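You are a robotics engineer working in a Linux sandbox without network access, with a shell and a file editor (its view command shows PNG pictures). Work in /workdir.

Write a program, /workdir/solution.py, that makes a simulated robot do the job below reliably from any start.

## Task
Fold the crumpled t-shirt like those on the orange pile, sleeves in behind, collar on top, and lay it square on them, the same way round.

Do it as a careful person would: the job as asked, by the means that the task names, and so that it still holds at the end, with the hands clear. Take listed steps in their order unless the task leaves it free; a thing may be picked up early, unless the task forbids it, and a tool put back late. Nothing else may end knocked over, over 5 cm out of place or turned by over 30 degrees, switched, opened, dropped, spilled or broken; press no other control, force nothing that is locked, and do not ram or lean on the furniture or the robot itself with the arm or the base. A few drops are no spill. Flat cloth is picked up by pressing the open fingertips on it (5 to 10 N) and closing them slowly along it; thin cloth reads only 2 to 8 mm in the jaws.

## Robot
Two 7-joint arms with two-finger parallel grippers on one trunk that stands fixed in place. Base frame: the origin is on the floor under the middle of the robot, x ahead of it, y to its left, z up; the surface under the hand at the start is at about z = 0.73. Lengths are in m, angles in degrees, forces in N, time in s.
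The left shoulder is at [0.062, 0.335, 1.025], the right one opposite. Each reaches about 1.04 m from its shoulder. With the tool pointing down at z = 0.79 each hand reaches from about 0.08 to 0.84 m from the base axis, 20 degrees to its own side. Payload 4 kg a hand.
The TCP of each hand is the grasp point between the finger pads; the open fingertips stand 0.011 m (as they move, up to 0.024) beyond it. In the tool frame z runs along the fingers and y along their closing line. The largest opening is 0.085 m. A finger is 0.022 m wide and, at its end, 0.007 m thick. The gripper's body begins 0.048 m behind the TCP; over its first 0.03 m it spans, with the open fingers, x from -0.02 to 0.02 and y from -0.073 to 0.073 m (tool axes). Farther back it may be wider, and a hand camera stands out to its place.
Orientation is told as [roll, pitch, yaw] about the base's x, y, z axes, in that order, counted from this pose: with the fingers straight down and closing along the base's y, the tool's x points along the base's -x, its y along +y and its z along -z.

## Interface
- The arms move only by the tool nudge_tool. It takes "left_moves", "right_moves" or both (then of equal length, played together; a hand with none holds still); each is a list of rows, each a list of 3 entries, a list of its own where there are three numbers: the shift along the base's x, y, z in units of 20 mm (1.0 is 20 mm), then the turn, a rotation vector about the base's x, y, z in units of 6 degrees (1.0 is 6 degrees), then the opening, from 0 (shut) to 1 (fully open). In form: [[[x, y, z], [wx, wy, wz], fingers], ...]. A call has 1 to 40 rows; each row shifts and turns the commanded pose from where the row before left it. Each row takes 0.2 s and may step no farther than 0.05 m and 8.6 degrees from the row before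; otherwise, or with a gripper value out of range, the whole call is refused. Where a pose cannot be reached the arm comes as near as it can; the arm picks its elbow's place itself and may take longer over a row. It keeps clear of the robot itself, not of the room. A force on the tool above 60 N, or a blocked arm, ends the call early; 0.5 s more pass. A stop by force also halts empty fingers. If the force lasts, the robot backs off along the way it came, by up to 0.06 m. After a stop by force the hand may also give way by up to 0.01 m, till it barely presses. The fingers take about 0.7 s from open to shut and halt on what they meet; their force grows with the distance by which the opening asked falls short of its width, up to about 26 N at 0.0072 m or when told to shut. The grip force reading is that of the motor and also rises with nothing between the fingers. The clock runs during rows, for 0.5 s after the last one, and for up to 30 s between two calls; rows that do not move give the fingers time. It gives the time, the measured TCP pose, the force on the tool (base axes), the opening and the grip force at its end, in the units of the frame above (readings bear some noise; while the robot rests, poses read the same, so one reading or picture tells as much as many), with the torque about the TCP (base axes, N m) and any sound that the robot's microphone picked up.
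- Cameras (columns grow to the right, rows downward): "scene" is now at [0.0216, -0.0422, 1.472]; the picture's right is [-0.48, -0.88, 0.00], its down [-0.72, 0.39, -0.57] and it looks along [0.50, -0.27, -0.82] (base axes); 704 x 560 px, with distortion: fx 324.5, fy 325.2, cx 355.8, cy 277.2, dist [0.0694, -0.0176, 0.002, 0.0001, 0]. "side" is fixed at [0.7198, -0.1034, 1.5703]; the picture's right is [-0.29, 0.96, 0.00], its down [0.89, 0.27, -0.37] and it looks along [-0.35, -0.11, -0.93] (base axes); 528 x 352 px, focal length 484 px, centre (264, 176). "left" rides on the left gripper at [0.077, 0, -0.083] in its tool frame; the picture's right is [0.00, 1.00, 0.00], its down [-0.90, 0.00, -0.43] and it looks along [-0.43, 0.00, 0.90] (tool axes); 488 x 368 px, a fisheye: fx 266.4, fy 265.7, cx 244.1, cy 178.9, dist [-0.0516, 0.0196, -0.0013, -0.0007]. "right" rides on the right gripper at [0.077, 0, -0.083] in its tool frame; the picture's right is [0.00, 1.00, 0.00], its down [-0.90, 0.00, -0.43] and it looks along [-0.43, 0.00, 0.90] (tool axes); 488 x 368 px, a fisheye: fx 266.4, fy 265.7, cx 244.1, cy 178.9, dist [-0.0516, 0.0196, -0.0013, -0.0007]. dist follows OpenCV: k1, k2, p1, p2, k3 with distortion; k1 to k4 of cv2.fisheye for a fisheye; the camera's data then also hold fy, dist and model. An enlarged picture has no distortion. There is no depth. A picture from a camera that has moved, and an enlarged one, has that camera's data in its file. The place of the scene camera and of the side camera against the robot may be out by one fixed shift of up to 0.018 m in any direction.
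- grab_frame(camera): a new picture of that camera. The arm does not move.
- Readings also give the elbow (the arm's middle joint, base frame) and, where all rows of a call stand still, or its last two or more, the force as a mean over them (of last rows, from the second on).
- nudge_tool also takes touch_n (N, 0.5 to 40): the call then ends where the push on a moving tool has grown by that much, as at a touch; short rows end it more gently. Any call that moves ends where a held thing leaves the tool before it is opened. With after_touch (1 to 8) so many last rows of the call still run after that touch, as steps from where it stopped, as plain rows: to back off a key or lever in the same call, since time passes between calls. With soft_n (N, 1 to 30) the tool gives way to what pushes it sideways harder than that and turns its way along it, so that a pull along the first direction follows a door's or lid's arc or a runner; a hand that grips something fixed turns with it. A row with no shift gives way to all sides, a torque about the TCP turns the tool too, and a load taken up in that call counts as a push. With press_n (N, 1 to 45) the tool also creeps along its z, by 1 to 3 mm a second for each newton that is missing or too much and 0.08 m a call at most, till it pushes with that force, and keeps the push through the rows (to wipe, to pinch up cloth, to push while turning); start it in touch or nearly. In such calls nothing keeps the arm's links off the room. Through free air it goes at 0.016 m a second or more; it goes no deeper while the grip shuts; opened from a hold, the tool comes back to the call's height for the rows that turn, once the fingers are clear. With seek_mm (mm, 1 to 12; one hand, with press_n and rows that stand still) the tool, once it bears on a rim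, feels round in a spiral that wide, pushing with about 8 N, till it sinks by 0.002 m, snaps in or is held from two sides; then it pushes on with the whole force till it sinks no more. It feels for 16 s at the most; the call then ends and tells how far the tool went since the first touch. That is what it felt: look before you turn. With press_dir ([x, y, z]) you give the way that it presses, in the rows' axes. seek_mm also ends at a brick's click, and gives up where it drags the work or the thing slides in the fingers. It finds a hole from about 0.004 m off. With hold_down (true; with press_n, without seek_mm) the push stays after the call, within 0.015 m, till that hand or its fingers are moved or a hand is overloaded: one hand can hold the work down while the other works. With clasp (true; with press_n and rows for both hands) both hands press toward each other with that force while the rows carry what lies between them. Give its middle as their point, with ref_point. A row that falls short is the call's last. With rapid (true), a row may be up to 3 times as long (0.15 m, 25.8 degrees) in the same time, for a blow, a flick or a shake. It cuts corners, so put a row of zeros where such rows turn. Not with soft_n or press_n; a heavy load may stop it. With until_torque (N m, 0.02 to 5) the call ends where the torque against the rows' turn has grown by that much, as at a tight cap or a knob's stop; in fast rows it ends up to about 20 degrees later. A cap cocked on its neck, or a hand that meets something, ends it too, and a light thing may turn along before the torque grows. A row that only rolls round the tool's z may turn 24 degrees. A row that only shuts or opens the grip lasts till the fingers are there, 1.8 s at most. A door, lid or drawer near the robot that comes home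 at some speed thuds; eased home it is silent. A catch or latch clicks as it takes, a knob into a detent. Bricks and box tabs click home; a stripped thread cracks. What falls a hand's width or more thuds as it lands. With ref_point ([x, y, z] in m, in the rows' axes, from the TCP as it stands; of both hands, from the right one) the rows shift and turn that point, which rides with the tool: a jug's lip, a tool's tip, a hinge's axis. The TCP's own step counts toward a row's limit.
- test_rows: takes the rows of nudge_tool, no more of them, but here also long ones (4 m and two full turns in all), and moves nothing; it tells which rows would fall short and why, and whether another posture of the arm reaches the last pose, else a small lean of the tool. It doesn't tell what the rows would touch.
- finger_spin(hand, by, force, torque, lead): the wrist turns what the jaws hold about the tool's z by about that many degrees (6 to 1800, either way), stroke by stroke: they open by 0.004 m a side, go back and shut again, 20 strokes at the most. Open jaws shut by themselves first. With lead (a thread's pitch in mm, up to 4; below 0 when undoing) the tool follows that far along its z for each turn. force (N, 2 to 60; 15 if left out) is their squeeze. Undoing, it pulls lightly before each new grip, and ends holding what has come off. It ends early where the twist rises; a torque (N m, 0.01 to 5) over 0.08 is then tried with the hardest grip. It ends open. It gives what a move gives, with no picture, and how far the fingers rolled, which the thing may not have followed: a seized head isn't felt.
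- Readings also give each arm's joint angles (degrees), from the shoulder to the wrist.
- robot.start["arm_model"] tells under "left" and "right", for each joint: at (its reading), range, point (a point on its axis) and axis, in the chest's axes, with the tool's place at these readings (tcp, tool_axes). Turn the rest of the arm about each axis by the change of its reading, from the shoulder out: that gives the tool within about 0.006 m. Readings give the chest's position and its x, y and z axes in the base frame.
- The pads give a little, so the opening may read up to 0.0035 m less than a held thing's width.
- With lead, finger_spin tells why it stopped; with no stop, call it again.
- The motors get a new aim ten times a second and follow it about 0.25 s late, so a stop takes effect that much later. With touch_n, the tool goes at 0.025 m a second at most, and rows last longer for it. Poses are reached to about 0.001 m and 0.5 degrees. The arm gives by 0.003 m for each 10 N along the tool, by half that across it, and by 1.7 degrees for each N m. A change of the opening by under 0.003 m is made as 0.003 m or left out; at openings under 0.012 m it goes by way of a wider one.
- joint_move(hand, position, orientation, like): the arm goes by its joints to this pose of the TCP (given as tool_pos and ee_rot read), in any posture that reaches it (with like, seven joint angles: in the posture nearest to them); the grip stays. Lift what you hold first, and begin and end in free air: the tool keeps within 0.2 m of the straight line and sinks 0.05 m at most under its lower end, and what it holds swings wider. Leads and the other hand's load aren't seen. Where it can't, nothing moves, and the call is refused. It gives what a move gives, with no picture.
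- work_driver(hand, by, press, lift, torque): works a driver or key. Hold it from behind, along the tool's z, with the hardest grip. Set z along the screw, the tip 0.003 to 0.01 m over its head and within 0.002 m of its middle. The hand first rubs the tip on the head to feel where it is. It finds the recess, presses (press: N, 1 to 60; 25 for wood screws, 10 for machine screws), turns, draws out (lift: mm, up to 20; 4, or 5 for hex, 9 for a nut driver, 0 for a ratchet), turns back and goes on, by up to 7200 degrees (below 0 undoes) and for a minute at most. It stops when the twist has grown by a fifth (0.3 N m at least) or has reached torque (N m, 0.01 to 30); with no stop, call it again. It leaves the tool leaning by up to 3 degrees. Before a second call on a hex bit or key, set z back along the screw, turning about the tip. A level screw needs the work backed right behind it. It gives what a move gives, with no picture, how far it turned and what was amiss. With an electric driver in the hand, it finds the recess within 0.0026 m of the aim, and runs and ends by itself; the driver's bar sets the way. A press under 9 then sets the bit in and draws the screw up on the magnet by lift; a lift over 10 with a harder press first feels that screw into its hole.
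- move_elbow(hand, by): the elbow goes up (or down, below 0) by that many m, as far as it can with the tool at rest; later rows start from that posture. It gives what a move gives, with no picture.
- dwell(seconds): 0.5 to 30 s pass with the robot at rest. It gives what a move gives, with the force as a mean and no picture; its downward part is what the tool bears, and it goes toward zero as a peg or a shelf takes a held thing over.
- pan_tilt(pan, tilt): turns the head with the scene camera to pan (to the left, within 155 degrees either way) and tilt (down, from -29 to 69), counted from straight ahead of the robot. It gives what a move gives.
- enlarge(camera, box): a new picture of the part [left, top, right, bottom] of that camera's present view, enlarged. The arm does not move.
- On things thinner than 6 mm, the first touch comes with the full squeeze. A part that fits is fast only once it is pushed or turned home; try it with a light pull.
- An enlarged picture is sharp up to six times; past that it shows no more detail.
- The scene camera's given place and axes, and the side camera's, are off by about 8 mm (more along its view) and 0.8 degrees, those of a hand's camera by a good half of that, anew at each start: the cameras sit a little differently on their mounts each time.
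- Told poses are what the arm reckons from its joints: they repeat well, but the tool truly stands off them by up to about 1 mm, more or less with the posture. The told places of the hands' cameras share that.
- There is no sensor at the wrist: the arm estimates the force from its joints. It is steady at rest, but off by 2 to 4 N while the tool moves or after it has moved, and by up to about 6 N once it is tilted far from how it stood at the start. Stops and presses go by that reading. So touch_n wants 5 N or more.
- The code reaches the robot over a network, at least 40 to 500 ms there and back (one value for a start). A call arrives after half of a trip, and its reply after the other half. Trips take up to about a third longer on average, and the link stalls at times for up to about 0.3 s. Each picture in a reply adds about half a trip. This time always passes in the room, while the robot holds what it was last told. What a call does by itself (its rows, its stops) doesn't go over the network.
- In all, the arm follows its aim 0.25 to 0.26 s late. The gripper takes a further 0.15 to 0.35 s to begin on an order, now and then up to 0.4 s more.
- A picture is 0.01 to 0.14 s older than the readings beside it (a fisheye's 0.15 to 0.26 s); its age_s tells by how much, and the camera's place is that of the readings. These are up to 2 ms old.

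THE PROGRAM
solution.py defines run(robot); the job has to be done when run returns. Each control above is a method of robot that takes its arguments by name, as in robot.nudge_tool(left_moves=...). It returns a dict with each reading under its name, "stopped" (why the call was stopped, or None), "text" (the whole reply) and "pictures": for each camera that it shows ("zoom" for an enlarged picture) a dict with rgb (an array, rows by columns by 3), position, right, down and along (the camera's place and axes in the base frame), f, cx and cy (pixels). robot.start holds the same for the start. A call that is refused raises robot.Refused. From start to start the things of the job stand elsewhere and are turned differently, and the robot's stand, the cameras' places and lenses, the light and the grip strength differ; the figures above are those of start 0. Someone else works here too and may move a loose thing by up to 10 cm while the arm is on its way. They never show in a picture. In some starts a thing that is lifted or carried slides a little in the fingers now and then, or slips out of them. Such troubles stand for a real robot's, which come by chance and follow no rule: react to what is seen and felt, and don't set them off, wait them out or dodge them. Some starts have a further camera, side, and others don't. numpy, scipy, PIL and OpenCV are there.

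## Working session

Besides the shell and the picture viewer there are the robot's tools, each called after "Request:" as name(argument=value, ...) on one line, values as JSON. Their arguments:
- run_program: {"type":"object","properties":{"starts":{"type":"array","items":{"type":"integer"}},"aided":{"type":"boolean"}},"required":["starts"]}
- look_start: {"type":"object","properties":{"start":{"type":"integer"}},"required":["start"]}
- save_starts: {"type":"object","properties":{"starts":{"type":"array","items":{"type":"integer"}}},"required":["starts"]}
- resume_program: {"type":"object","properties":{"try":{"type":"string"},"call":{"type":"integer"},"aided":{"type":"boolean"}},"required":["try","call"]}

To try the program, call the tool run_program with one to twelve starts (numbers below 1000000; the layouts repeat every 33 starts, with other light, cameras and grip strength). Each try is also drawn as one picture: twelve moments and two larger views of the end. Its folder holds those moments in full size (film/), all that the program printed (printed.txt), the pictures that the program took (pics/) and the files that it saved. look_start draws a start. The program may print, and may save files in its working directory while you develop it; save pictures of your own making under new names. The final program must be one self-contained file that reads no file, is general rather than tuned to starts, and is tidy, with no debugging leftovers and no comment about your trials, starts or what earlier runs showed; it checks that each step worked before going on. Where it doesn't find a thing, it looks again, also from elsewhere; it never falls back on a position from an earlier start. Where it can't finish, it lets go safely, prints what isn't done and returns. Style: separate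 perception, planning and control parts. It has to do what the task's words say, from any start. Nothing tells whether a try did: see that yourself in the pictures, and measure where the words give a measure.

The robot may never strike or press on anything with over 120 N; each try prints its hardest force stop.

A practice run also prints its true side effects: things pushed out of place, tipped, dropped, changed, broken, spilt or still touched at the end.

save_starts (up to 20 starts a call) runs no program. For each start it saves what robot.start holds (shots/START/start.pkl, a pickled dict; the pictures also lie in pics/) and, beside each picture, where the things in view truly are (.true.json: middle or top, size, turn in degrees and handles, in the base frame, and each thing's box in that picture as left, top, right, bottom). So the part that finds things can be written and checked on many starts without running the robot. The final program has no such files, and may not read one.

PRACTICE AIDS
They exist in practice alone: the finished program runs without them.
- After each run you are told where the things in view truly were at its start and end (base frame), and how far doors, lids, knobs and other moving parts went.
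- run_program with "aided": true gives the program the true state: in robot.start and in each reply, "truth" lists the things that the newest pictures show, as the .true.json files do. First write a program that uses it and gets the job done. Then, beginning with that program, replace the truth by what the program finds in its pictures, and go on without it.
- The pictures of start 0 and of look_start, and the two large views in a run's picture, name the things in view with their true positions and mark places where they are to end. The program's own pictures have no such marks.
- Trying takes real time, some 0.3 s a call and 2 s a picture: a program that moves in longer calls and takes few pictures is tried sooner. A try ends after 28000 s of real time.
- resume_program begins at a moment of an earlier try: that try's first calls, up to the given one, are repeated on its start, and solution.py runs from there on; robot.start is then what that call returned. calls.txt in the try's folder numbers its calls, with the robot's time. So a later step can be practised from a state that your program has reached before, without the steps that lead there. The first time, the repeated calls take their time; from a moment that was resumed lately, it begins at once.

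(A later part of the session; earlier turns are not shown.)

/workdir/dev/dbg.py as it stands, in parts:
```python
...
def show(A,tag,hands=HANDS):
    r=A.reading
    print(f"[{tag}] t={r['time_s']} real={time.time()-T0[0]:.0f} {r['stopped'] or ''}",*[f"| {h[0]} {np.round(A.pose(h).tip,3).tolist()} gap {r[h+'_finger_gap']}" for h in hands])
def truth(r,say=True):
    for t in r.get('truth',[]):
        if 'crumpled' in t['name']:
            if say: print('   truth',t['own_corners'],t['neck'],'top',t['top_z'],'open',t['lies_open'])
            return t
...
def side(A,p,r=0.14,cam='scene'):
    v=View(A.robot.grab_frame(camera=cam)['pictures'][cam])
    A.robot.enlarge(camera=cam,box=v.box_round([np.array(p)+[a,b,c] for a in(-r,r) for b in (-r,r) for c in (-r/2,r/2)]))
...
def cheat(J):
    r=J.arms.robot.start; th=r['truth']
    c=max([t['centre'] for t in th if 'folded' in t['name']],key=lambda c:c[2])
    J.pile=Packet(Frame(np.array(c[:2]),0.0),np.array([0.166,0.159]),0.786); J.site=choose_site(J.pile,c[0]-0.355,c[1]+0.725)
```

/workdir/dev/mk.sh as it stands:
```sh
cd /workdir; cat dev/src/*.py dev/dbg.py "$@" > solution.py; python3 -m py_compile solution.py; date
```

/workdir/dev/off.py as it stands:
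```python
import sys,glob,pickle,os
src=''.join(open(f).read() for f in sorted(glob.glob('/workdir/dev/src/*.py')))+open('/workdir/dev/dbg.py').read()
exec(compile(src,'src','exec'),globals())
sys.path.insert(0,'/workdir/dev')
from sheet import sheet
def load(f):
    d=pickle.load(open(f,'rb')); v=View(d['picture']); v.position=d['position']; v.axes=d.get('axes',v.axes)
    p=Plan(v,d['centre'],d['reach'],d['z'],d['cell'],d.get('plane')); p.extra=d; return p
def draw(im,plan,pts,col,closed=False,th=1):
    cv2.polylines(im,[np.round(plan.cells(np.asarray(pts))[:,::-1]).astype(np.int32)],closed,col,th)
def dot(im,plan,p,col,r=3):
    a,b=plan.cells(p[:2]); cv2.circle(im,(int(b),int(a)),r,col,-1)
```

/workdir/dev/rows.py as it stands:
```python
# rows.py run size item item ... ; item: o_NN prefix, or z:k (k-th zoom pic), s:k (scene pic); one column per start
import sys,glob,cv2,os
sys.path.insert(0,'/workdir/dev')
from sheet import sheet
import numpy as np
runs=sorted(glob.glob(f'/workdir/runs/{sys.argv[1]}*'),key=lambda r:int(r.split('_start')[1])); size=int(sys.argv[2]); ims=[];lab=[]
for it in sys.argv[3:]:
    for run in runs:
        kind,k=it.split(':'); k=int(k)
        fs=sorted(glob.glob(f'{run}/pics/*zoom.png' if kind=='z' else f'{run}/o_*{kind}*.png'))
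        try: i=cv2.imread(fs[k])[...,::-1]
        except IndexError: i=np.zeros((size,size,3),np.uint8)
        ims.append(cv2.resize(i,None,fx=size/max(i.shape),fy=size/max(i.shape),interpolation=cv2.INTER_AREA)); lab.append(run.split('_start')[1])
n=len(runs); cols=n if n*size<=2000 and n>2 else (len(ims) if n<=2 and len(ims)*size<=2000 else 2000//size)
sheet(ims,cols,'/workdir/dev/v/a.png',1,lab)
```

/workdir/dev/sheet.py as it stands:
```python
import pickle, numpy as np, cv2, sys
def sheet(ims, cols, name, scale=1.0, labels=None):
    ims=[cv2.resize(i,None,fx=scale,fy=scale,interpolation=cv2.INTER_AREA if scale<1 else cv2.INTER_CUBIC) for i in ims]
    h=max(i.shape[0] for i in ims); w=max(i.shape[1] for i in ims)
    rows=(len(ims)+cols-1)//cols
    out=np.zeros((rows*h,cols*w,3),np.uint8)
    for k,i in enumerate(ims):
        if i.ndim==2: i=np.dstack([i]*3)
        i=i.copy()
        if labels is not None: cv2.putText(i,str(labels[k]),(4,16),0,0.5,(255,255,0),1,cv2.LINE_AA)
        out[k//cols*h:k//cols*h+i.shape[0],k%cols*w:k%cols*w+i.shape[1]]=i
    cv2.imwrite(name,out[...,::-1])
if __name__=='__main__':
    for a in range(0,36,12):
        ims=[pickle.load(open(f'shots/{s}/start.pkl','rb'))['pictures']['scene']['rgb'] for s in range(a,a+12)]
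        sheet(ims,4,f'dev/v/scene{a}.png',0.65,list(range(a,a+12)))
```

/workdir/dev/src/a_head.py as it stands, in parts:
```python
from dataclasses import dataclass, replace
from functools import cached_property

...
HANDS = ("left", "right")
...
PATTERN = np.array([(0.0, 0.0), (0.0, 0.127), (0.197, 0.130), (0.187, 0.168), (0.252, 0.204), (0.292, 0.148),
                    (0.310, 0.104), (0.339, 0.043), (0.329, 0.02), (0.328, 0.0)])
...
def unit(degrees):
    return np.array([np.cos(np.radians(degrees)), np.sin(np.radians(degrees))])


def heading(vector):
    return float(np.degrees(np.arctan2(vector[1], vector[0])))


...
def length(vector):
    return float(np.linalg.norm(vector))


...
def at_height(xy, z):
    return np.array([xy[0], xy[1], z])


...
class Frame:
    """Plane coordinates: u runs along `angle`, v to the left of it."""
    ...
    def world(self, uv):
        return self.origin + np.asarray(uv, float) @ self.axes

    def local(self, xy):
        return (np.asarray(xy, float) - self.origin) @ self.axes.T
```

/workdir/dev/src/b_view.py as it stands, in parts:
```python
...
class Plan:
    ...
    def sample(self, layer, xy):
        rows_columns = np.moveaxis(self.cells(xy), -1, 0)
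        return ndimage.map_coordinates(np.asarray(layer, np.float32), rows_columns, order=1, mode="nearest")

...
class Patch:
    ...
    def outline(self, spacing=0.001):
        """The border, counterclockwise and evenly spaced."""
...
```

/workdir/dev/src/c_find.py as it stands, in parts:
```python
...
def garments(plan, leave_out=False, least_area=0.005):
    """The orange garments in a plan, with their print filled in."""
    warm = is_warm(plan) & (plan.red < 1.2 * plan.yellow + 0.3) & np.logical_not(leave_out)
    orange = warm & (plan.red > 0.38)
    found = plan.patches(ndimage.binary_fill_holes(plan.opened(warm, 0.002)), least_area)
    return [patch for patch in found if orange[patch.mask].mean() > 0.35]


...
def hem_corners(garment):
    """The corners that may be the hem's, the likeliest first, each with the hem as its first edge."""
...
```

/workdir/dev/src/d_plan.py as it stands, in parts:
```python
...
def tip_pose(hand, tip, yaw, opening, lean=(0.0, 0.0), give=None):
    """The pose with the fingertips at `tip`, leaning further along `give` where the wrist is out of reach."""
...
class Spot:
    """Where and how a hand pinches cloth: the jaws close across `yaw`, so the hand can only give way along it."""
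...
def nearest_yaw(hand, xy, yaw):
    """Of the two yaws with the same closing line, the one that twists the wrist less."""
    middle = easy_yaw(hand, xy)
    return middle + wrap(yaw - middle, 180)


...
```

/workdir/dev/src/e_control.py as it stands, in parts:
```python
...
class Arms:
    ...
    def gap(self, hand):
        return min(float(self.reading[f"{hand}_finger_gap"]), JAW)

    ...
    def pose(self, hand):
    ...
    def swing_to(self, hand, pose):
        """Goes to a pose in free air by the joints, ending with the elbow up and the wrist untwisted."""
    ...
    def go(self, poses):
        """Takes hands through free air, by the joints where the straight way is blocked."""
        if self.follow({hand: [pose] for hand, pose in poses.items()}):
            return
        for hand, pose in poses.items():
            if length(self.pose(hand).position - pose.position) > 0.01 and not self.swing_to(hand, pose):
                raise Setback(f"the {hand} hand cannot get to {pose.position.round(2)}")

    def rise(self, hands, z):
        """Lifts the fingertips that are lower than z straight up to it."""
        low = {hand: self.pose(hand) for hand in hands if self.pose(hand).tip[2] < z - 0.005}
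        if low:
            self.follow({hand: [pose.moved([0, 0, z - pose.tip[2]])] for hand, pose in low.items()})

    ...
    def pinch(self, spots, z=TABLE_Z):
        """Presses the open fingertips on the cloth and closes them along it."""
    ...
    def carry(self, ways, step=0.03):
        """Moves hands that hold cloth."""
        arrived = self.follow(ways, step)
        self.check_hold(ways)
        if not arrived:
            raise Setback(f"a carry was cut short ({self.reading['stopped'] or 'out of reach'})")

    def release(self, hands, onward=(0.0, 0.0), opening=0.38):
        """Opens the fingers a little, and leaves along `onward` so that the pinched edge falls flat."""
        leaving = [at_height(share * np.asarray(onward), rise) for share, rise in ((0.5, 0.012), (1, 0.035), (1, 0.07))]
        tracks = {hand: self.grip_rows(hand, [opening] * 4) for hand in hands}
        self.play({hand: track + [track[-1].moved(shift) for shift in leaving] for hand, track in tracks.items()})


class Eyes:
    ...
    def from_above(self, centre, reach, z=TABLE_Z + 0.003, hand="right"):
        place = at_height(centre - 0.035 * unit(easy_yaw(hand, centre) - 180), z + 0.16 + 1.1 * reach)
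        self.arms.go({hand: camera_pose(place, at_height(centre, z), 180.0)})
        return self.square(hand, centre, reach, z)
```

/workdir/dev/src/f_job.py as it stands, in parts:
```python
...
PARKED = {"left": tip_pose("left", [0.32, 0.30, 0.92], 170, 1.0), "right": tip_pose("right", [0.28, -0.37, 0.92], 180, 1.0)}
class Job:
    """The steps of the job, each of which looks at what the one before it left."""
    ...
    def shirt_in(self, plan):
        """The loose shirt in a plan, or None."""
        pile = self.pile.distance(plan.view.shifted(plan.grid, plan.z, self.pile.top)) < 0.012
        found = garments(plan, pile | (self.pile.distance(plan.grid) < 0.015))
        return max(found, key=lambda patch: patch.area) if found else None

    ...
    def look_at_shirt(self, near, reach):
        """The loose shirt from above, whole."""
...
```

View /workdir/dev/v/a.png

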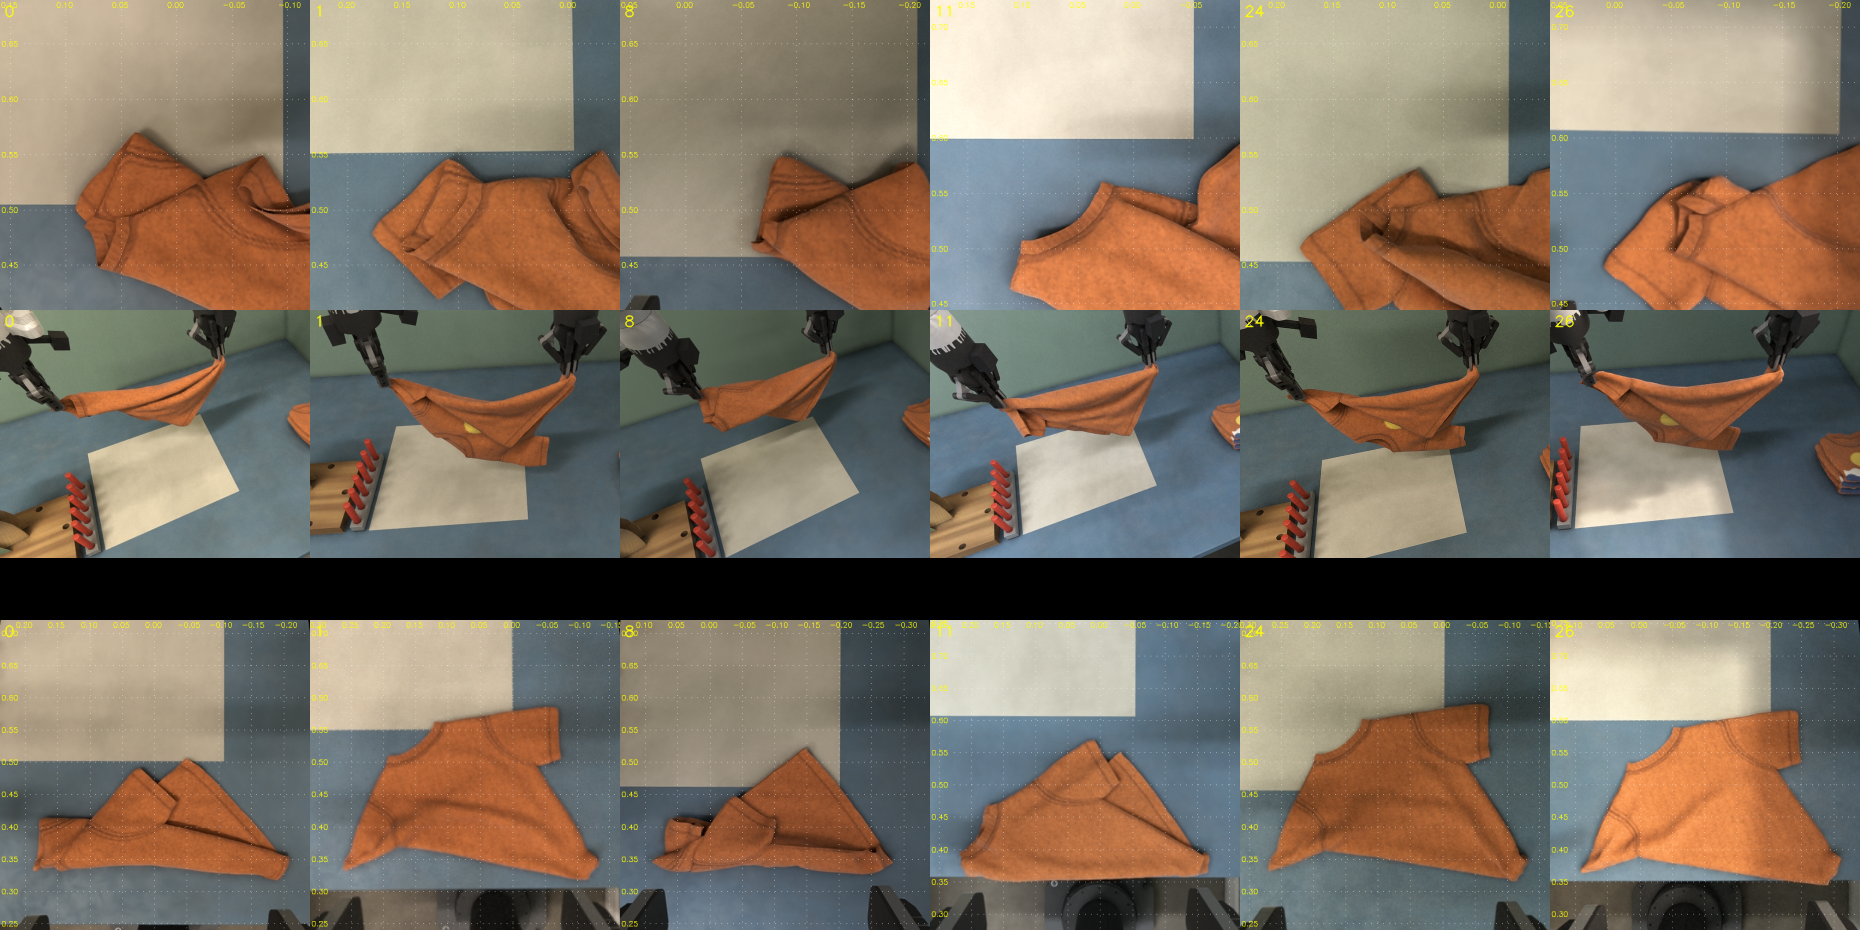

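```bash
cd /workdir && cat > dev/src/c_fit.py <<'E'


def mirrored(half):
    return np.vstack([half, half[-2:0:-1] * [1, -1]])


def along(corners, spacing=0.004):
    """Evenly spaced points on a line through some corners."""
    corners = np.asarray(corners, float)
    run = np.r_[0, np.cumsum(np.linalg.norm(np.diff(corners, axis=0), axis=1))]
    stations = np.linspace(0, run[-1], max(2, int(run[-1] / spacing) + 1))
    return np.stack([np.interp(stations, run, corners[:, k]) for k in (0, 1)], -1)


@cache
def pattern_depths():
    """How far inside the flat pattern each point of a 1 mm grid lies; the grid's middle is the pattern's origin."""
    inside = cv2.fillPoly(np.zeros((1201, 1201), np.uint8),
                          [np.round(mirrored(PATTERN)[:, ::-1] * 1000 + 600).astype(np.int32)], 1) > 0
    return (ndimage.distance_transform_edt(inside) - ndimage.distance_transform_edt(~inside)) / 1000


def pattern_depth(uv):
    cells = np.clip(np.round(uv * 1000).astype(int) + 600, 0, 1200)
    return pattern_depths()[cells[..., 0], cells[..., 1]]


@dataclass(frozen=True)
class Layout:
    """A garment with the flat pattern laid over it. Side 1 is to the left, looking from the hem to the collar."""
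    garment: Patch
    frame: Frame

    def depth(self, uv):
        return self.garment.plan.sample(self.garment.depth, self.frame.world(uv))

    def follows(self, corners, side, tolerance=0.009):
        """The share of a stretch of the pattern's border that the garment's border follows."""
        return float(np.mean(np.abs(self.depth(along(np.asarray(corners) * [1, side]))) < tolerance))

    def inside_edge(self, uv, inward, bite):
        """The point `bite` inside the garment's border, on a line through a point of the pattern's border."""
        line = np.asarray(uv) + np.arange(-0.03, 0.06, 0.001)[:, None] * inward
        return self.frame.world(line[np.argmax(self.depth(line) > 0)] + bite * inward)


def fit_pattern(garment):
    """Lays the pattern where it explains most of the garment's outline and leaves none of it outside."""
    ring = garment.outline(0.008) - garment.centre

    def best_of(angles, centre, reach, step, tolerance):
        shifts = np.arange(-reach, reach + step / 2, step)
        places = centre + np.stack(np.meshgrid(shifts, shifts), -1).reshape(-1, 2)
        rated = []
        for angle in angles:
            depth = pattern_depth(Frame(np.zeros(2), angle).local(ring) + places[:, None]) / tolerance
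            merit = np.sum(1 / (1 + depth ** 2) - 0.5 * (depth < -2), axis=1)
            rated.append((merit.max(), angle, places[merit.argmax()]))
        return max(rated, key=lambda entry: entry[0])[1:]

    angle, place = best_of(np.arange(-180, 180, 4.0), np.array([0.17, 0.0]), 0.11, 0.008, 0.008)
    angle, place = best_of(angle + np.arange(-4, 4.1, 0.5), place, 0.01, 0.001, 0.005)
    return Layout(garment, Frame(Frame(garment.centre, angle).world(-place), float(angle)))
E
sed -i 's/from functools import cached_property/from functools import cache, cached_property/' dev/src/a_head.py
cat > /tmp/t.py <<'E'
exec(open('/workdir/dev/off.py').read())
import time
ims=[]
fs=[sorted(glob.glob(f'/workdir/runs/025_start{s}/o_*sq.pkl'))[-1] for s in (0,1,8,11,24,26)]+['/workdir/runs/019_start0/o_02z.pkl','/workdir/runs/013_start7/o_06zoom.pkl']
for f in fs:
    p=load(f); g=max(garments(p),key=lambda g:g.area); t=time.time(); L=fit_pattern(g)
    im=p.rgb.copy(); draw(im,p,L.frame.world(mirrored(PATTERN)),(0,255,0),True); ims.append(cv2.resize(im,(400,400)))
    print(round(time.time()-t,2),L.frame.angle,round(g.area,4),[round(L.follows(PATTERN[5:],s),2) for s in (1,-1)],[round(L.follows(PATTERN[2:6],s),2) for s in (1,-1)],[round(L.follows(PATTERN[:3],s),2) for s in (1,-1)],[(round(m,1),c.point.round(2).tolist()) for m,c in hem_corners(g)[:3]])
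sheet(ims,4,'/workdir/dev/v/a.png')
E
python3 /tmp/t.py
```

```text
1.0 132.5 0.042 [0.0, 0.17] [0.0, 0.11] [0.54, 0.68] [(np.float64(3.8), [0.51, -0.05]), (np.float64(2.4), [0.49, 0.02]), (np.float64(-0.1), [0.33, 0.19])]
0.74 34.5 0.0645 [0.93, 1.0] [0.2, 1.0] [0.0, 0.57] [(np.float64(-0.3), [0.35, -0.13]), (np.float64(-0.6), [0.58, -0.07]), (np.float64(-0.8), [0.32, -0.11])]
0.51 127.0 0.0393 [0.0, 0.15] [0.0, 0.09] [0.32, 1.0] [(np.float64(4.5), [0.52, -0.15]), (np.float64(3.5), [0.35, -0.28]), (np.float64(-2.0), [0.35, 0.09])]
0.57 -28.5 0.052 [0.39, 0.85] [0.02, 0.57] [0.39, 0.04] [(np.float64(2.8), [0.57, 0.01]), (np.float64(2.0), [0.55, -0.03]), (np.float64(0.7), [0.37, -0.16])]
0.73 35.0 0.068 [1.0, 1.0] [0.59, 1.0] [0.0, 0.66] [(np.float64(-0.5), [0.32, -0.11]), (np.float64(-0.6), [0.59, -0.07]), (np.float64(-0.6), [0.33, 0.27])]
0.77 36.5 0.0673 [1.0, 1.0] [0.5, 1.0] [0.0, 0.61] [(np.float64(-0.3), [0.38, -0.31]), (np.float64(-0.7), [0.34, -0.29]), (np.float64(-0.7), [0.61, -0.24])]
0.99 3.0 0.0916 [1.0, 1.0] [1.0, 0.28] [1.0, 1.0] [(np.float64(4.0), [0.6, 0.19]), (np.float64(3.4), [0.36, -0.15]), (np.float64(1.2), [0.69, 0.03])]
0.49 31.0 0.0249 [0.1, 0.98] [0.0, 0.52] [0.0, 0.05] [(np.float64(3.5), [0.68, -0.14]), (np.float64(0.8), [0.52, -0.12]), (np.float64(-1.1), [0.62, 0.02])]
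```

View /workdir/dev/v/a.png

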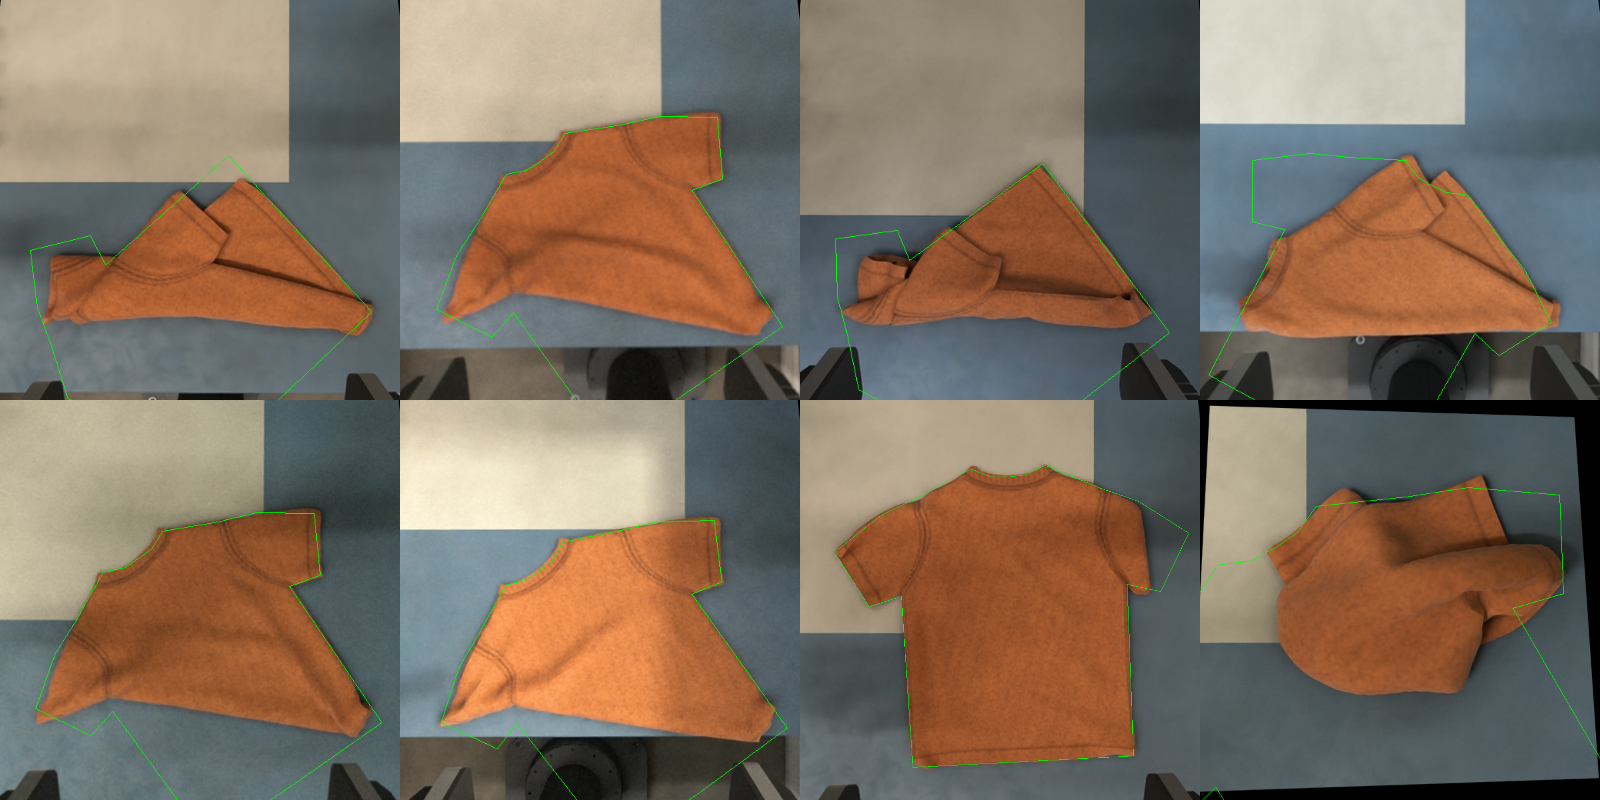

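```bash
cd /workdir && cat > dev/e3.py <<'E'
def diagonal(J,xy,yaw):
    A,Y=J.arms,J.eyes; S=J.site
    A.pinch({'right':Spot(xy,yaw)})
    end=np.array([S.hem_x+0.01,S.last_y-0.26]); d=unit(55); y1=180
    way=[(xy,0.85),(0.6*xy+0.4*(end+0.48*d),1.04),(end+0.48*d,1.14)]+[(end+s*d,z) for s,z in ((0.44,1.09),(0.25,1.065),(0.17,0.96),(0.08,0.84),(0,0.765))]
    A.carry({'right':[tip_pose('right',at_height(p,z),yaw if k==0 else y1,0) for k,(p,z) in enumerate(way)]},step=0.045)
    plan=Y.from_above(end+0.33*d,0.14,hand='left'); sh=J.shirt_in(plan)
    tail=sh.points[np.argmax(np.linalg.norm(sh.points-end,axis=1))]
    near=sh.points[np.linalg.norm(sh.points-tail,axis=1)<0.035].mean(0); inward=(near-tail)/length(near-tail)
    q=tail+0.018*inward; span=length(q-end)
    A.pinch({'left':Spot(q,nearest_yaw('left',q,heading(inward)),opening=0.45)}); print('span',round(span,3),A.gap('left'))
    mid=(q+end)/2; ang=heading(q-end); yl=A.pose('left').yaw; x=S.hem_x+0.04
    st=[(mid,ang,0.82),(mid*0.5+0.5*np.array([0.62,S.last_y]),(ang+90)/2,0.96),(np.array([x+0.30,S.last_y]),90,1.03)]+[(np.array([x+s,S.last_y]),90,z) for s,z in ((0.27,0.97),(0.18,0.88),(0.09,0.79),(0.03,0.755),(0,0.742))]
    A.carry({h:[tip_pose(h,at_height(m+sg*span/2*unit(a),z),y+(a-ang),0) for m,a,z in st] for h,sg,y in (('left',1,yl),('right',-1,y1))},step=0.045)
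    A.release(HANDS,(-0.02,0)); show(A,'laid',[])
    A.rise(HANDS,0.88); A.go({'left':PARKED['left']})
    return J.look_at_shirt(np.array([S.hem_x+0.15,S.last_y]),0.24)
def shoulders(J,L,V):
    A,Y=J.arms,J.eyes; S=J.site; a=L.frame.angle
    u=np.interp(V,PATTERN[4:8,1][::-1],PATTERN[4:8,0][::-1]); SG={'left':1,'right':-1}
    P={h:L.inside_edge((u,s*V),np.array([-1.0,0]),0.018) for h,s in SG.items()}
    A.pinch({h:Spot(P[h],90+a) for h in HANDS}); show(A,'shoulders')
    span=length(P['left']-P['right']); mid=(P['left']+P['right'])/2; u-=0.018
    H=lambda s:np.array([S.hem_x+s,S.last_y])
    st=[(mid,a,0.80),((mid+H(0))/2,a/2,0.96),(H(-0.04),0,0.76+u)]+[(H(s),0,z) for s,z in ((-0.01,0.71+u),(0.3*u,0.73+0.65*u),(0.65*u,0.73+0.3*u),(u-0.035,0.76),(u,0.745))]
    W={h:[tip_pose(h,at_height(m+s*span/2*unit(b+90),z),90+b,0) for m,b,z in st] for h,s in SG.items()}
    A.carry({h:w[:3] for h,w in W.items()},step=0.04); side(A,[*H(0),0.9],0.22)
    A.carry({h:w[3:] for h,w in W.items()},step=0.035)
    A.release(HANDS,(0.03,0)); show(A,'laid2',[])
    A.rise(HANDS,0.88); A.go({'left':PARKED['left']})
    return J.look_at_shirt(H(0.17),0.24)
def run(robot):
    J=Job(robot); A,Y=J.arms,J.eyes; cheat(J); S=J.site
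    for hand in HANDS: A.swing_to(hand, PARKED[hand])
    shirt=J.look_at_shirt(np.array(truth(robot.start,False)['centre'][:2]),0.15)
    m,c=hem_corners(shirt)[0]
    xy=c.point+0.014*c.edges[1]+0.013*c.edges[0]
    L=fit_pattern(diagonal(J,xy,nearest_yaw('right',xy,heading(c.edges[0]))))
    f=[round(L.follows(PATTERN[5:],s),2) for s in (1,-1)]; V={0.56:0.115,0.61:0.145,0.66:0.175,0.71:0.16}[round(J.pile.frame.origin[0],2)]; print(f,V)
    if min(f)>0.8: shoulders(J,L,V)
E
sh dev/mk.sh dev/e3.py
```

```text
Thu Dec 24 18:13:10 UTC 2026
```

Request:
run_program(starts=[0,8,11,7], aided=true)

```text
start 0: the program ran to its end; ended at 64 s after 22 calls; force stops 0; side effects: none; picture: runs/026_start0/film.png
truly, at the start (base frame, m): crumpled t-shirt middle [0.604, -0.153, 0.75], its own corners (two of the hem, then the upper outer ends) [[0.652, -0.257, 0.732], [0.564, -0.174, 0.731], [0.611, -0.087, 0.731], [0.682, -0.17, 0.737]], the middle of its top edge [0.62, -0.197, 0.742], 27% lying open; folded orange t-shirt middle [0.61, -0.436, 0.78], turned -90.0 degrees; folded orange t-shirt middle [0.615, -0.432, 0.76], turned -89.0 degrees; red peg middle [0.52, 0.287, 0.774], turned -90.0 degrees; red peg middle [0.56, 0.287, 0.774], turned -90.0 degrees; folded orange t-shirt middle [0.608, -0.44, 0.74], turned -91.0 degrees; red peg middle [0.6, 0.287, 0.774], turned -90.0 degrees; red peg middle [0.64, 0.287, 0.774], turned -90.0 degrees; red peg middle [0.68, 0.287, 0.774], turned -90.0 degrees; red peg middle [0.72, 0.287, 0.774], turned -90.0 degrees
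truly, at the end (base frame, m): crumpled t-shirt middle [0.44, 0.008, 0.742], its own corners (two of the hem, then the upper outer ends) [[0.394, -0.201, 0.739], [0.543, -0.067, 0.732], [0.388, 0.168, 0.742], [0.534, 0.037, 0.735]], the middle of its top edge [0.415, 0.135, 0.732], 43% lying open; red peg middle [0.52, 0.287, 0.774], turned -90.0 degrees; red peg middle [0.56, 0.287, 0.774], turned -90.0 degrees; red peg middle [0.6, 0.287, 0.774], turned -90.0 degrees; red peg middle [0.64, 0.287, 0.774], turned -90.0 degrees; red peg middle [0.68, 0.287, 0.774], turned -90.0 degrees; red peg middle [0.72, 0.287, 0.774], turned -90.0 degrees
span 0.325 0.003
[laid] t=58.2 real=374 
[0.0, 0.05] 0.145

start 8: the program ran to its end; ended at 63 s after 22 calls; force stops 0; side effects: none; picture: runs/026_start8/film.png
truly, at the start (base frame, m): crumpled t-shirt middle [0.571, -0.248, 0.75], its own corners (two of the hem, then the upper outer ends) [[0.612, -0.355, 0.732], [0.529, -0.265, 0.731], [0.583, -0.182, 0.731], [0.647, -0.27, 0.737]], the middle of its top edge [0.584, -0.293, 0.742], 26% lying open; folded orange t-shirt middle [0.56, -0.536, 0.78], turned -90.0 degrees; folded orange t-shirt middle [0.565, -0.532, 0.76], turned -89.0 degrees; folded orange t-shirt middle [0.558, -0.54, 0.74], turned -91.0 degrees; red peg middle [0.55, 0.187, 0.774], turned -90.0 degrees; red peg middle [0.51, 0.187, 0.774], turned -90.0 degrees; red peg middle [0.59, 0.187, 0.774], turned -90.0 degrees; red peg middle [0.47, 0.187, 0.774], turned -90.0 degrees; red peg middle [0.63, 0.187, 0.774], turned -90.0 degrees; red peg middle [0.67, 0.187, 0.774], turned -90.0 degrees
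truly, at the end (base frame, m): crumpled t-shirt middle [0.438, -0.084, 0.74], its own corners (two of the hem, then the upper outer ends) [[0.392, -0.284, 0.734], [0.553, -0.154, 0.734], [0.39, 0.082, 0.74], [0.541, -0.08, 0.733]], the middle of its top edge [0.391, 0.052, 0.733], 45% lying open; red peg middle [0.47, 0.187, 0.774], turned -90.0 degrees; red peg middle [0.51, 0.187, 0.774], turned -90.0 degrees; red peg middle [0.55, 0.187, 0.774], turned -90.0 degrees; red peg middle [0.59, 0.187, 0.774], turned -90.0 degrees; red peg middle [0.63, 0.187, 0.774], turned -90.0 degrees; red peg middle [0.67, 0.187, 0.774], turned -90.0 degrees
span 0.326 0.0035
[laid] t=57.3 real=504 
[0.0, 0.0] 0.115

start 11: the program ran to its end; ended at 67 s after 22 calls; force stops 0; side effects: none; picture: runs/026_start11/film.png
truly, at the start (base frame, m): crumpled t-shirt middle [0.679, -0.123, 0.75], its own corners (two of the hem, then the upper outer ends) [[0.758, -0.206, 0.732], [0.647, -0.156, 0.731], [0.665, -0.058, 0.731], [0.758, -0.114, 0.737]], the middle of its top edge [0.709, -0.159, 0.742], 26% lying open; red peg middle [0.62, 0.337, 0.774], turned -90.0 degrees; red peg middle [0.66, 0.337, 0.774], turned -90.0 degrees; folded orange t-shirt middle [0.71, -0.386, 0.78], turned -90.0 degrees; red peg middle [0.7, 0.337, 0.774], turned -90.0 degrees; folded orange t-shirt middle [0.715, -0.382, 0.76], turned -89.0 degrees; folded orange t-shirt middle [0.708, -0.39, 0.74], turned -91.0 degrees; red peg middle [0.74, 0.337, 0.774], turned -90.0 degrees; red peg middle [0.78, 0.337, 0.774], turned -90.0 degrees; red peg middle [0.82, 0.337, 0.774], turned -90.0 degrees
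truly, at the end (base frame, m): crumpled t-shirt middle [0.476, 0.032, 0.74], its own corners (two of the hem, then the upper outer ends) [[0.414, -0.18, 0.739], [0.576, -0.038, 0.733], [0.419, 0.202, 0.731], [0.606, 0.014, 0.738]], the middle of its top edge [0.456, 0.168, 0.749], 46% lying open; red peg middle [0.62, 0.337, 0.774], turned -90.0 degrees; red peg middle [0.66, 0.337, 0.774], turned -90.0 degrees; red peg middle [0.7, 0.337, 0.774], turned -90.0 degrees
span 0.332 0.0032
[laid] t=61.1 real=386 
[0.0, 0.0] 0.16

start 7: the program ran to its end; ended at 68 s after 22 calls; force stops 0; side effects: none; picture: runs/026_start7/film.png
truly, at the start (base frame, m): crumpled t-shirt middle [0.587, -0.076, 0.75], its own corners (two of the hem, then the upper outer ends) [[0.683, -0.138, 0.732], [0.563, -0.114, 0.731], [0.559, -0.015, 0.731], [0.662, -0.049, 0.737]], the middle of its top edge [0.624, -0.104, 0.742], 27% lying open; folded orange t-shirt middle [0.66, -0.336, 0.78], turned -90.0 degrees; folded orange t-shirt middle [0.665, -0.332, 0.76], turned -89.0 degrees; folded orange t-shirt middle [0.658, -0.34, 0.74], turned -91.0 degrees; red peg middle [0.57, 0.387, 0.774], turned -90.0 degrees; red peg middle [0.61, 0.387, 0.774], turned -90.0 degrees; red peg middle [0.65, 0.387, 0.774], turned -90.0 degrees; red peg middle [0.69, 0.387, 0.774], turned -90.0 degrees
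truly, at the end (base frame, m): crumpled t-shirt middle [0.473, 0.052, 0.737], its own corners (two of the hem, then the upper outer ends) [[0.368, -0.126, 0.738], [0.529, 0.012, 0.731], [0.385, 0.249, 0.736], [0.616, -0.074, 0.738]], the middle of its top edge [0.572, 0.14, 0.734], 67% lying open; red peg middle [0.57, 0.387, 0.774], turned -90.0 degrees; red peg middle [0.61, 0.387, 0.774], turned -90.0 degrees; red peg middle [0.65, 0.387, 0.774], turned -90.0 degrees; red peg middle [0.69, 0.387, 0.774], turned -90.0 degrees
span 0.325 0.0031
[laid] t=60.5 real=390 
[0.39, 1.0] 0.175
```

```bash
cd /workdir && python3 dev/rows.py 026 380 sq:1 sq:2
```

```text
(no output)
```

View /workdir/dev/v/a.png

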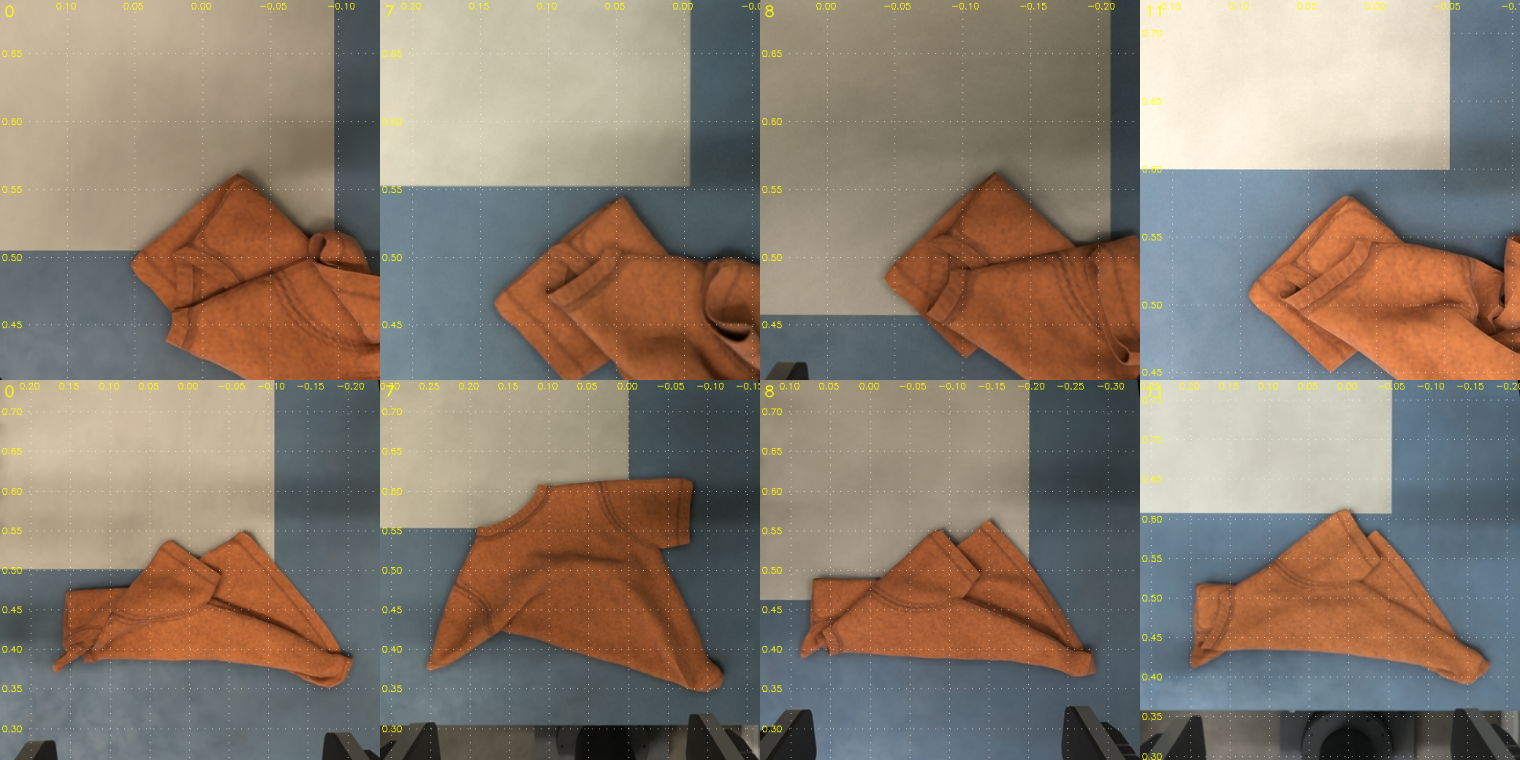

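```bash
cd /workdir && python3 - <<'E'
s=open('dev/e3.py').read()
s=s.replace("xy=c.point+0.014*c.edges[1]+0.013*c.edges[0]","xy=c.point+0.047*c.edges[1]+0.013*c.edges[0]")
s=s.replace("q=tail+0.018*inward; span=length(q-end)","q=tail+0.014*inward; span=length(q-end)+0.012")
s=s.replace("L.follows(PATTERN[5:],s)","L.follows(PATTERN[5:],s,0.015)")
s=s.replace("((0.44,1.09),(0.25,1.065),(0.17,0.96),(0.08,0.84),(0,0.765))","((0.44,1.06),(0.27,1.03),(0.17,0.93),(0.08,0.83),(0,0.765))").replace("(end+0.48*d,1.14)","(end+0.47*d,1.12)").replace("(end+0.48*d),1.04","(end+0.47*d),1.03").replace("end+0.33*d,0.14","end+0.30*d,0.12")
open('dev/e3.py','w').write(s)
E
sh dev/mk.sh dev/e3.py
```

```text
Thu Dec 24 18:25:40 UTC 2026
```

Request:
run_program(starts=[0,8,11,7], aided=true)

```text
start 0: the program ran to its end; ended at 66 s after 22 calls; force stops 0; side effects: none; picture: runs/027_start0/film.png
truly, at the start (base frame, m): crumpled t-shirt middle [0.604, -0.153, 0.75], its own corners (two of the hem, then the upper outer ends) [[0.652, -0.257, 0.732], [0.564, -0.174, 0.731], [0.611, -0.087, 0.731], [0.682, -0.17, 0.737]], the middle of its top edge [0.62, -0.197, 0.742], 27% lying open; folded orange t-shirt middle [0.61, -0.436, 0.78], turned -90.0 degrees; folded orange t-shirt middle [0.615, -0.432, 0.76], turned -89.0 degrees; red peg middle [0.52, 0.287, 0.774], turned -90.0 degrees; red peg middle [0.56, 0.287, 0.774], turned -90.0 degrees; folded orange t-shirt middle [0.608, -0.44, 0.74], turned -91.0 degrees; red peg middle [0.6, 0.287, 0.774], turned -90.0 degrees; red peg middle [0.64, 0.287, 0.774], turned -90.0 degrees; red peg middle [0.68, 0.287, 0.774], turned -90.0 degrees; red peg middle [0.72, 0.287, 0.774], turned -90.0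 degrees
truly, at the end (base frame, m): crumpled t-shirt middle [0.445, -0.012, 0.736], its own corners (two of the hem, then the upper outer ends) [[0.427, -0.188, 0.744], [0.567, -0.106, 0.732], [0.528, 0.149, 0.732], [0.561, -0.034, 0.736]], the middle of its top edge [0.427, 0.124, 0.737], 59% lying open; red peg middle [0.52, 0.287, 0.774], turned -90.0 degrees; red peg middle [0.56, 0.287, 0.774], turned -90.0 degrees; red peg middle [0.6, 0.287, 0.774], turned -90.0 degrees; red peg middle [0.64, 0.287, 0.774], turned -90.0 degrees; red peg middle [0.68, 0.287, 0.774], turned -90.0 degrees; red peg middle [0.72, 0.287, 0.774], turned -90.0 degrees
span 0.313 0.0023
[laid] t=60.3 real=320 
[0.0, 0.63] 0.145

start 8: the program ran to its end; ended at 64 s after 22 calls; force stops 0; side effects: none; picture: runs/027_start8/film.png
truly, at the start (base frame, m): crumpled t-shirt middle [0.571, -0.248, 0.75], its own corners (two of the hem, then the upper outer ends) [[0.612, -0.355, 0.732], [0.529, -0.265, 0.731], [0.583, -0.182, 0.731], [0.647, -0.27, 0.737]], the middle of its top edge [0.584, -0.293, 0.742], 26% lying open; folded orange t-shirt middle [0.56, -0.536, 0.78], turned -90.0 degrees; folded orange t-shirt middle [0.565, -0.532, 0.76], turned -89.0 degrees; folded orange t-shirt middle [0.558, -0.54, 0.74], turned -91.0 degrees; red peg middle [0.55, 0.187, 0.774], turned -90.0 degrees; red peg middle [0.51, 0.187, 0.774], turned -90.0 degrees; red peg middle [0.59, 0.187, 0.774], turned -90.0 degrees; red peg middle [0.47, 0.187, 0.774], turned -90.0 degrees; red peg middle [0.63, 0.187, 0.774], turned -90.0 degrees; red peg middle [0.67, 0.187, 0.774], turned -90.0 degrees
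truly, at the end (base frame, m): crumpled t-shirt middle [0.415, -0.098, 0.741], its own corners (two of the hem, then the upper outer ends) [[0.427, -0.283, 0.747], [0.546, -0.144, 0.734], [0.408, 0.036, 0.748], [0.533, -0.111, 0.742]], the middle of its top edge [0.371, 0.026, 0.758], 44% lying open; red peg middle [0.47, 0.187, 0.774], turned -90.0 degrees; red peg middle [0.51, 0.187, 0.774], turned -90.0 degrees; red peg middle [0.55, 0.187, 0.774], turned -90.0 degrees; red peg middle [0.59, 0.187, 0.774], turned -90.0 degrees; red peg middle [0.63, 0.187, 0.774], turned -90.0 degrees; red peg middle [0.67, 0.187, 0.774], turned -90.0 degrees
span 0.315 0.0058
[laid] t=58.6 real=330 
[0.0, 0.07] 0.115

start 11: the program ran to its end; ended at 88 s after 35 calls; force stops 0; side effects: none; picture: runs/027_start11/film.png
truly, at the start (base frame, m): crumpled t-shirt middle [0.679, -0.123, 0.75], its own corners (two of the hem, then the upper outer ends) [[0.758, -0.206, 0.732], [0.647, -0.156, 0.731], [0.665, -0.058, 0.731], [0.758, -0.114, 0.737]], the middle of its top edge [0.709, -0.159, 0.742], 26% lying open; red peg middle [0.62, 0.337, 0.774], turned -90.0 degrees; red peg middle [0.66, 0.337, 0.774], turned -90.0 degrees; folded orange t-shirt middle [0.71, -0.386, 0.78], turned -90.0 degrees; red peg middle [0.7, 0.337, 0.774], turned -90.0 degrees; folded orange t-shirt middle [0.715, -0.382, 0.76], turned -89.0 degrees; folded orange t-shirt middle [0.708, -0.39, 0.74], turned -91.0 degrees; red peg middle [0.74, 0.337, 0.774], turned -90.0 degrees; red peg middle [0.78, 0.337, 0.774], turned -90.0 degrees; red peg middle [0.82, 0.337, 0.774], turned -90.0 degrees
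truly, at the end (base frame, m): crumpled t-shirt middle [0.565, 0.021, 0.736], its own corners (two of the hem, then the upper outer ends) [[0.392, -0.116, 0.732], [0.411, 0.121, 0.732], [0.661, 0.222, 0.734], [0.664, -0.174, 0.738]], the middle of its top edge [0.694, 0.031, 0.732], 90% lying open; red peg middle [0.62, 0.337, 0.774], turned -90.0 degrees; red peg middle [0.66, 0.337, 0.774], turned -90.0 degrees; red peg middle [0.7, 0.337, 0.774], turned -90.0 degrees
span 0.337 0.0032
[laid] t=54.7 real=427 
[1.0, 1.0] 0.16
[shoulders] t=70.5 real=473  | l [0.458, 0.176, 0.733] gap 0.0032 | r [0.602, -0.107, 0.732] gap 0.0036
[laid2] t=80.2 real=534

start 7: the program ran to its end; ended at 73 s after 22 calls; force stops 0; side effects: none; picture: runs/027_start7/film.png
truly, at the start (base frame, m): crumpled t-shirt middle [0.587, -0.076, 0.75], its own corners (two of the hem, then the upper outer ends) [[0.683, -0.138, 0.732], [0.563, -0.114, 0.731], [0.559, -0.015, 0.731], [0.662, -0.049, 0.737]], the middle of its top edge [0.624, -0.104, 0.742], 27% lying open; folded orange t-shirt middle [0.66, -0.336, 0.78], turned -90.0 degrees; folded orange t-shirt middle [0.665, -0.332, 0.76], turned -89.0 degrees; folded orange t-shirt middle [0.658, -0.34, 0.74], turned -91.0 degrees; red peg middle [0.57, 0.387, 0.774], turned -90.0 degrees; red peg middle [0.61, 0.387, 0.774], turned -90.0 degrees; red peg middle [0.65, 0.387, 0.774], turned -90.0 degrees; red peg middle [0.69, 0.387, 0.774], turned -90.0 degrees
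truly, at the end (base frame, m): crumpled t-shirt middle [0.425, 0.066, 0.739], its own corners (two of the hem, then the upper outer ends) [[0.409, -0.134, 0.737], [0.543, 0.015, 0.731], [0.395, 0.255, 0.738], [0.553, 0.022, 0.747]], the middle of its top edge [0.432, 0.192, 0.751], 48% lying open; red peg middle [0.57, 0.387, 0.774], turned -90.0 degrees; red peg middle [0.61, 0.387, 0.774], turned -90.0 degrees; red peg middle [0.65, 0.387, 0.774], turned -90.0 degrees; red peg middle [0.69, 0.387, 0.774], turned -90.0 degrees
span 0.336 0.0077
[laid] t=64.1 real=380 
[0.0, 0.12] 0.175
```

```bash
cd /workdir && python3 dev/rows.py 027 340 sq:1 sq:2 z:3 sq:3
```

```text
(no output)
```

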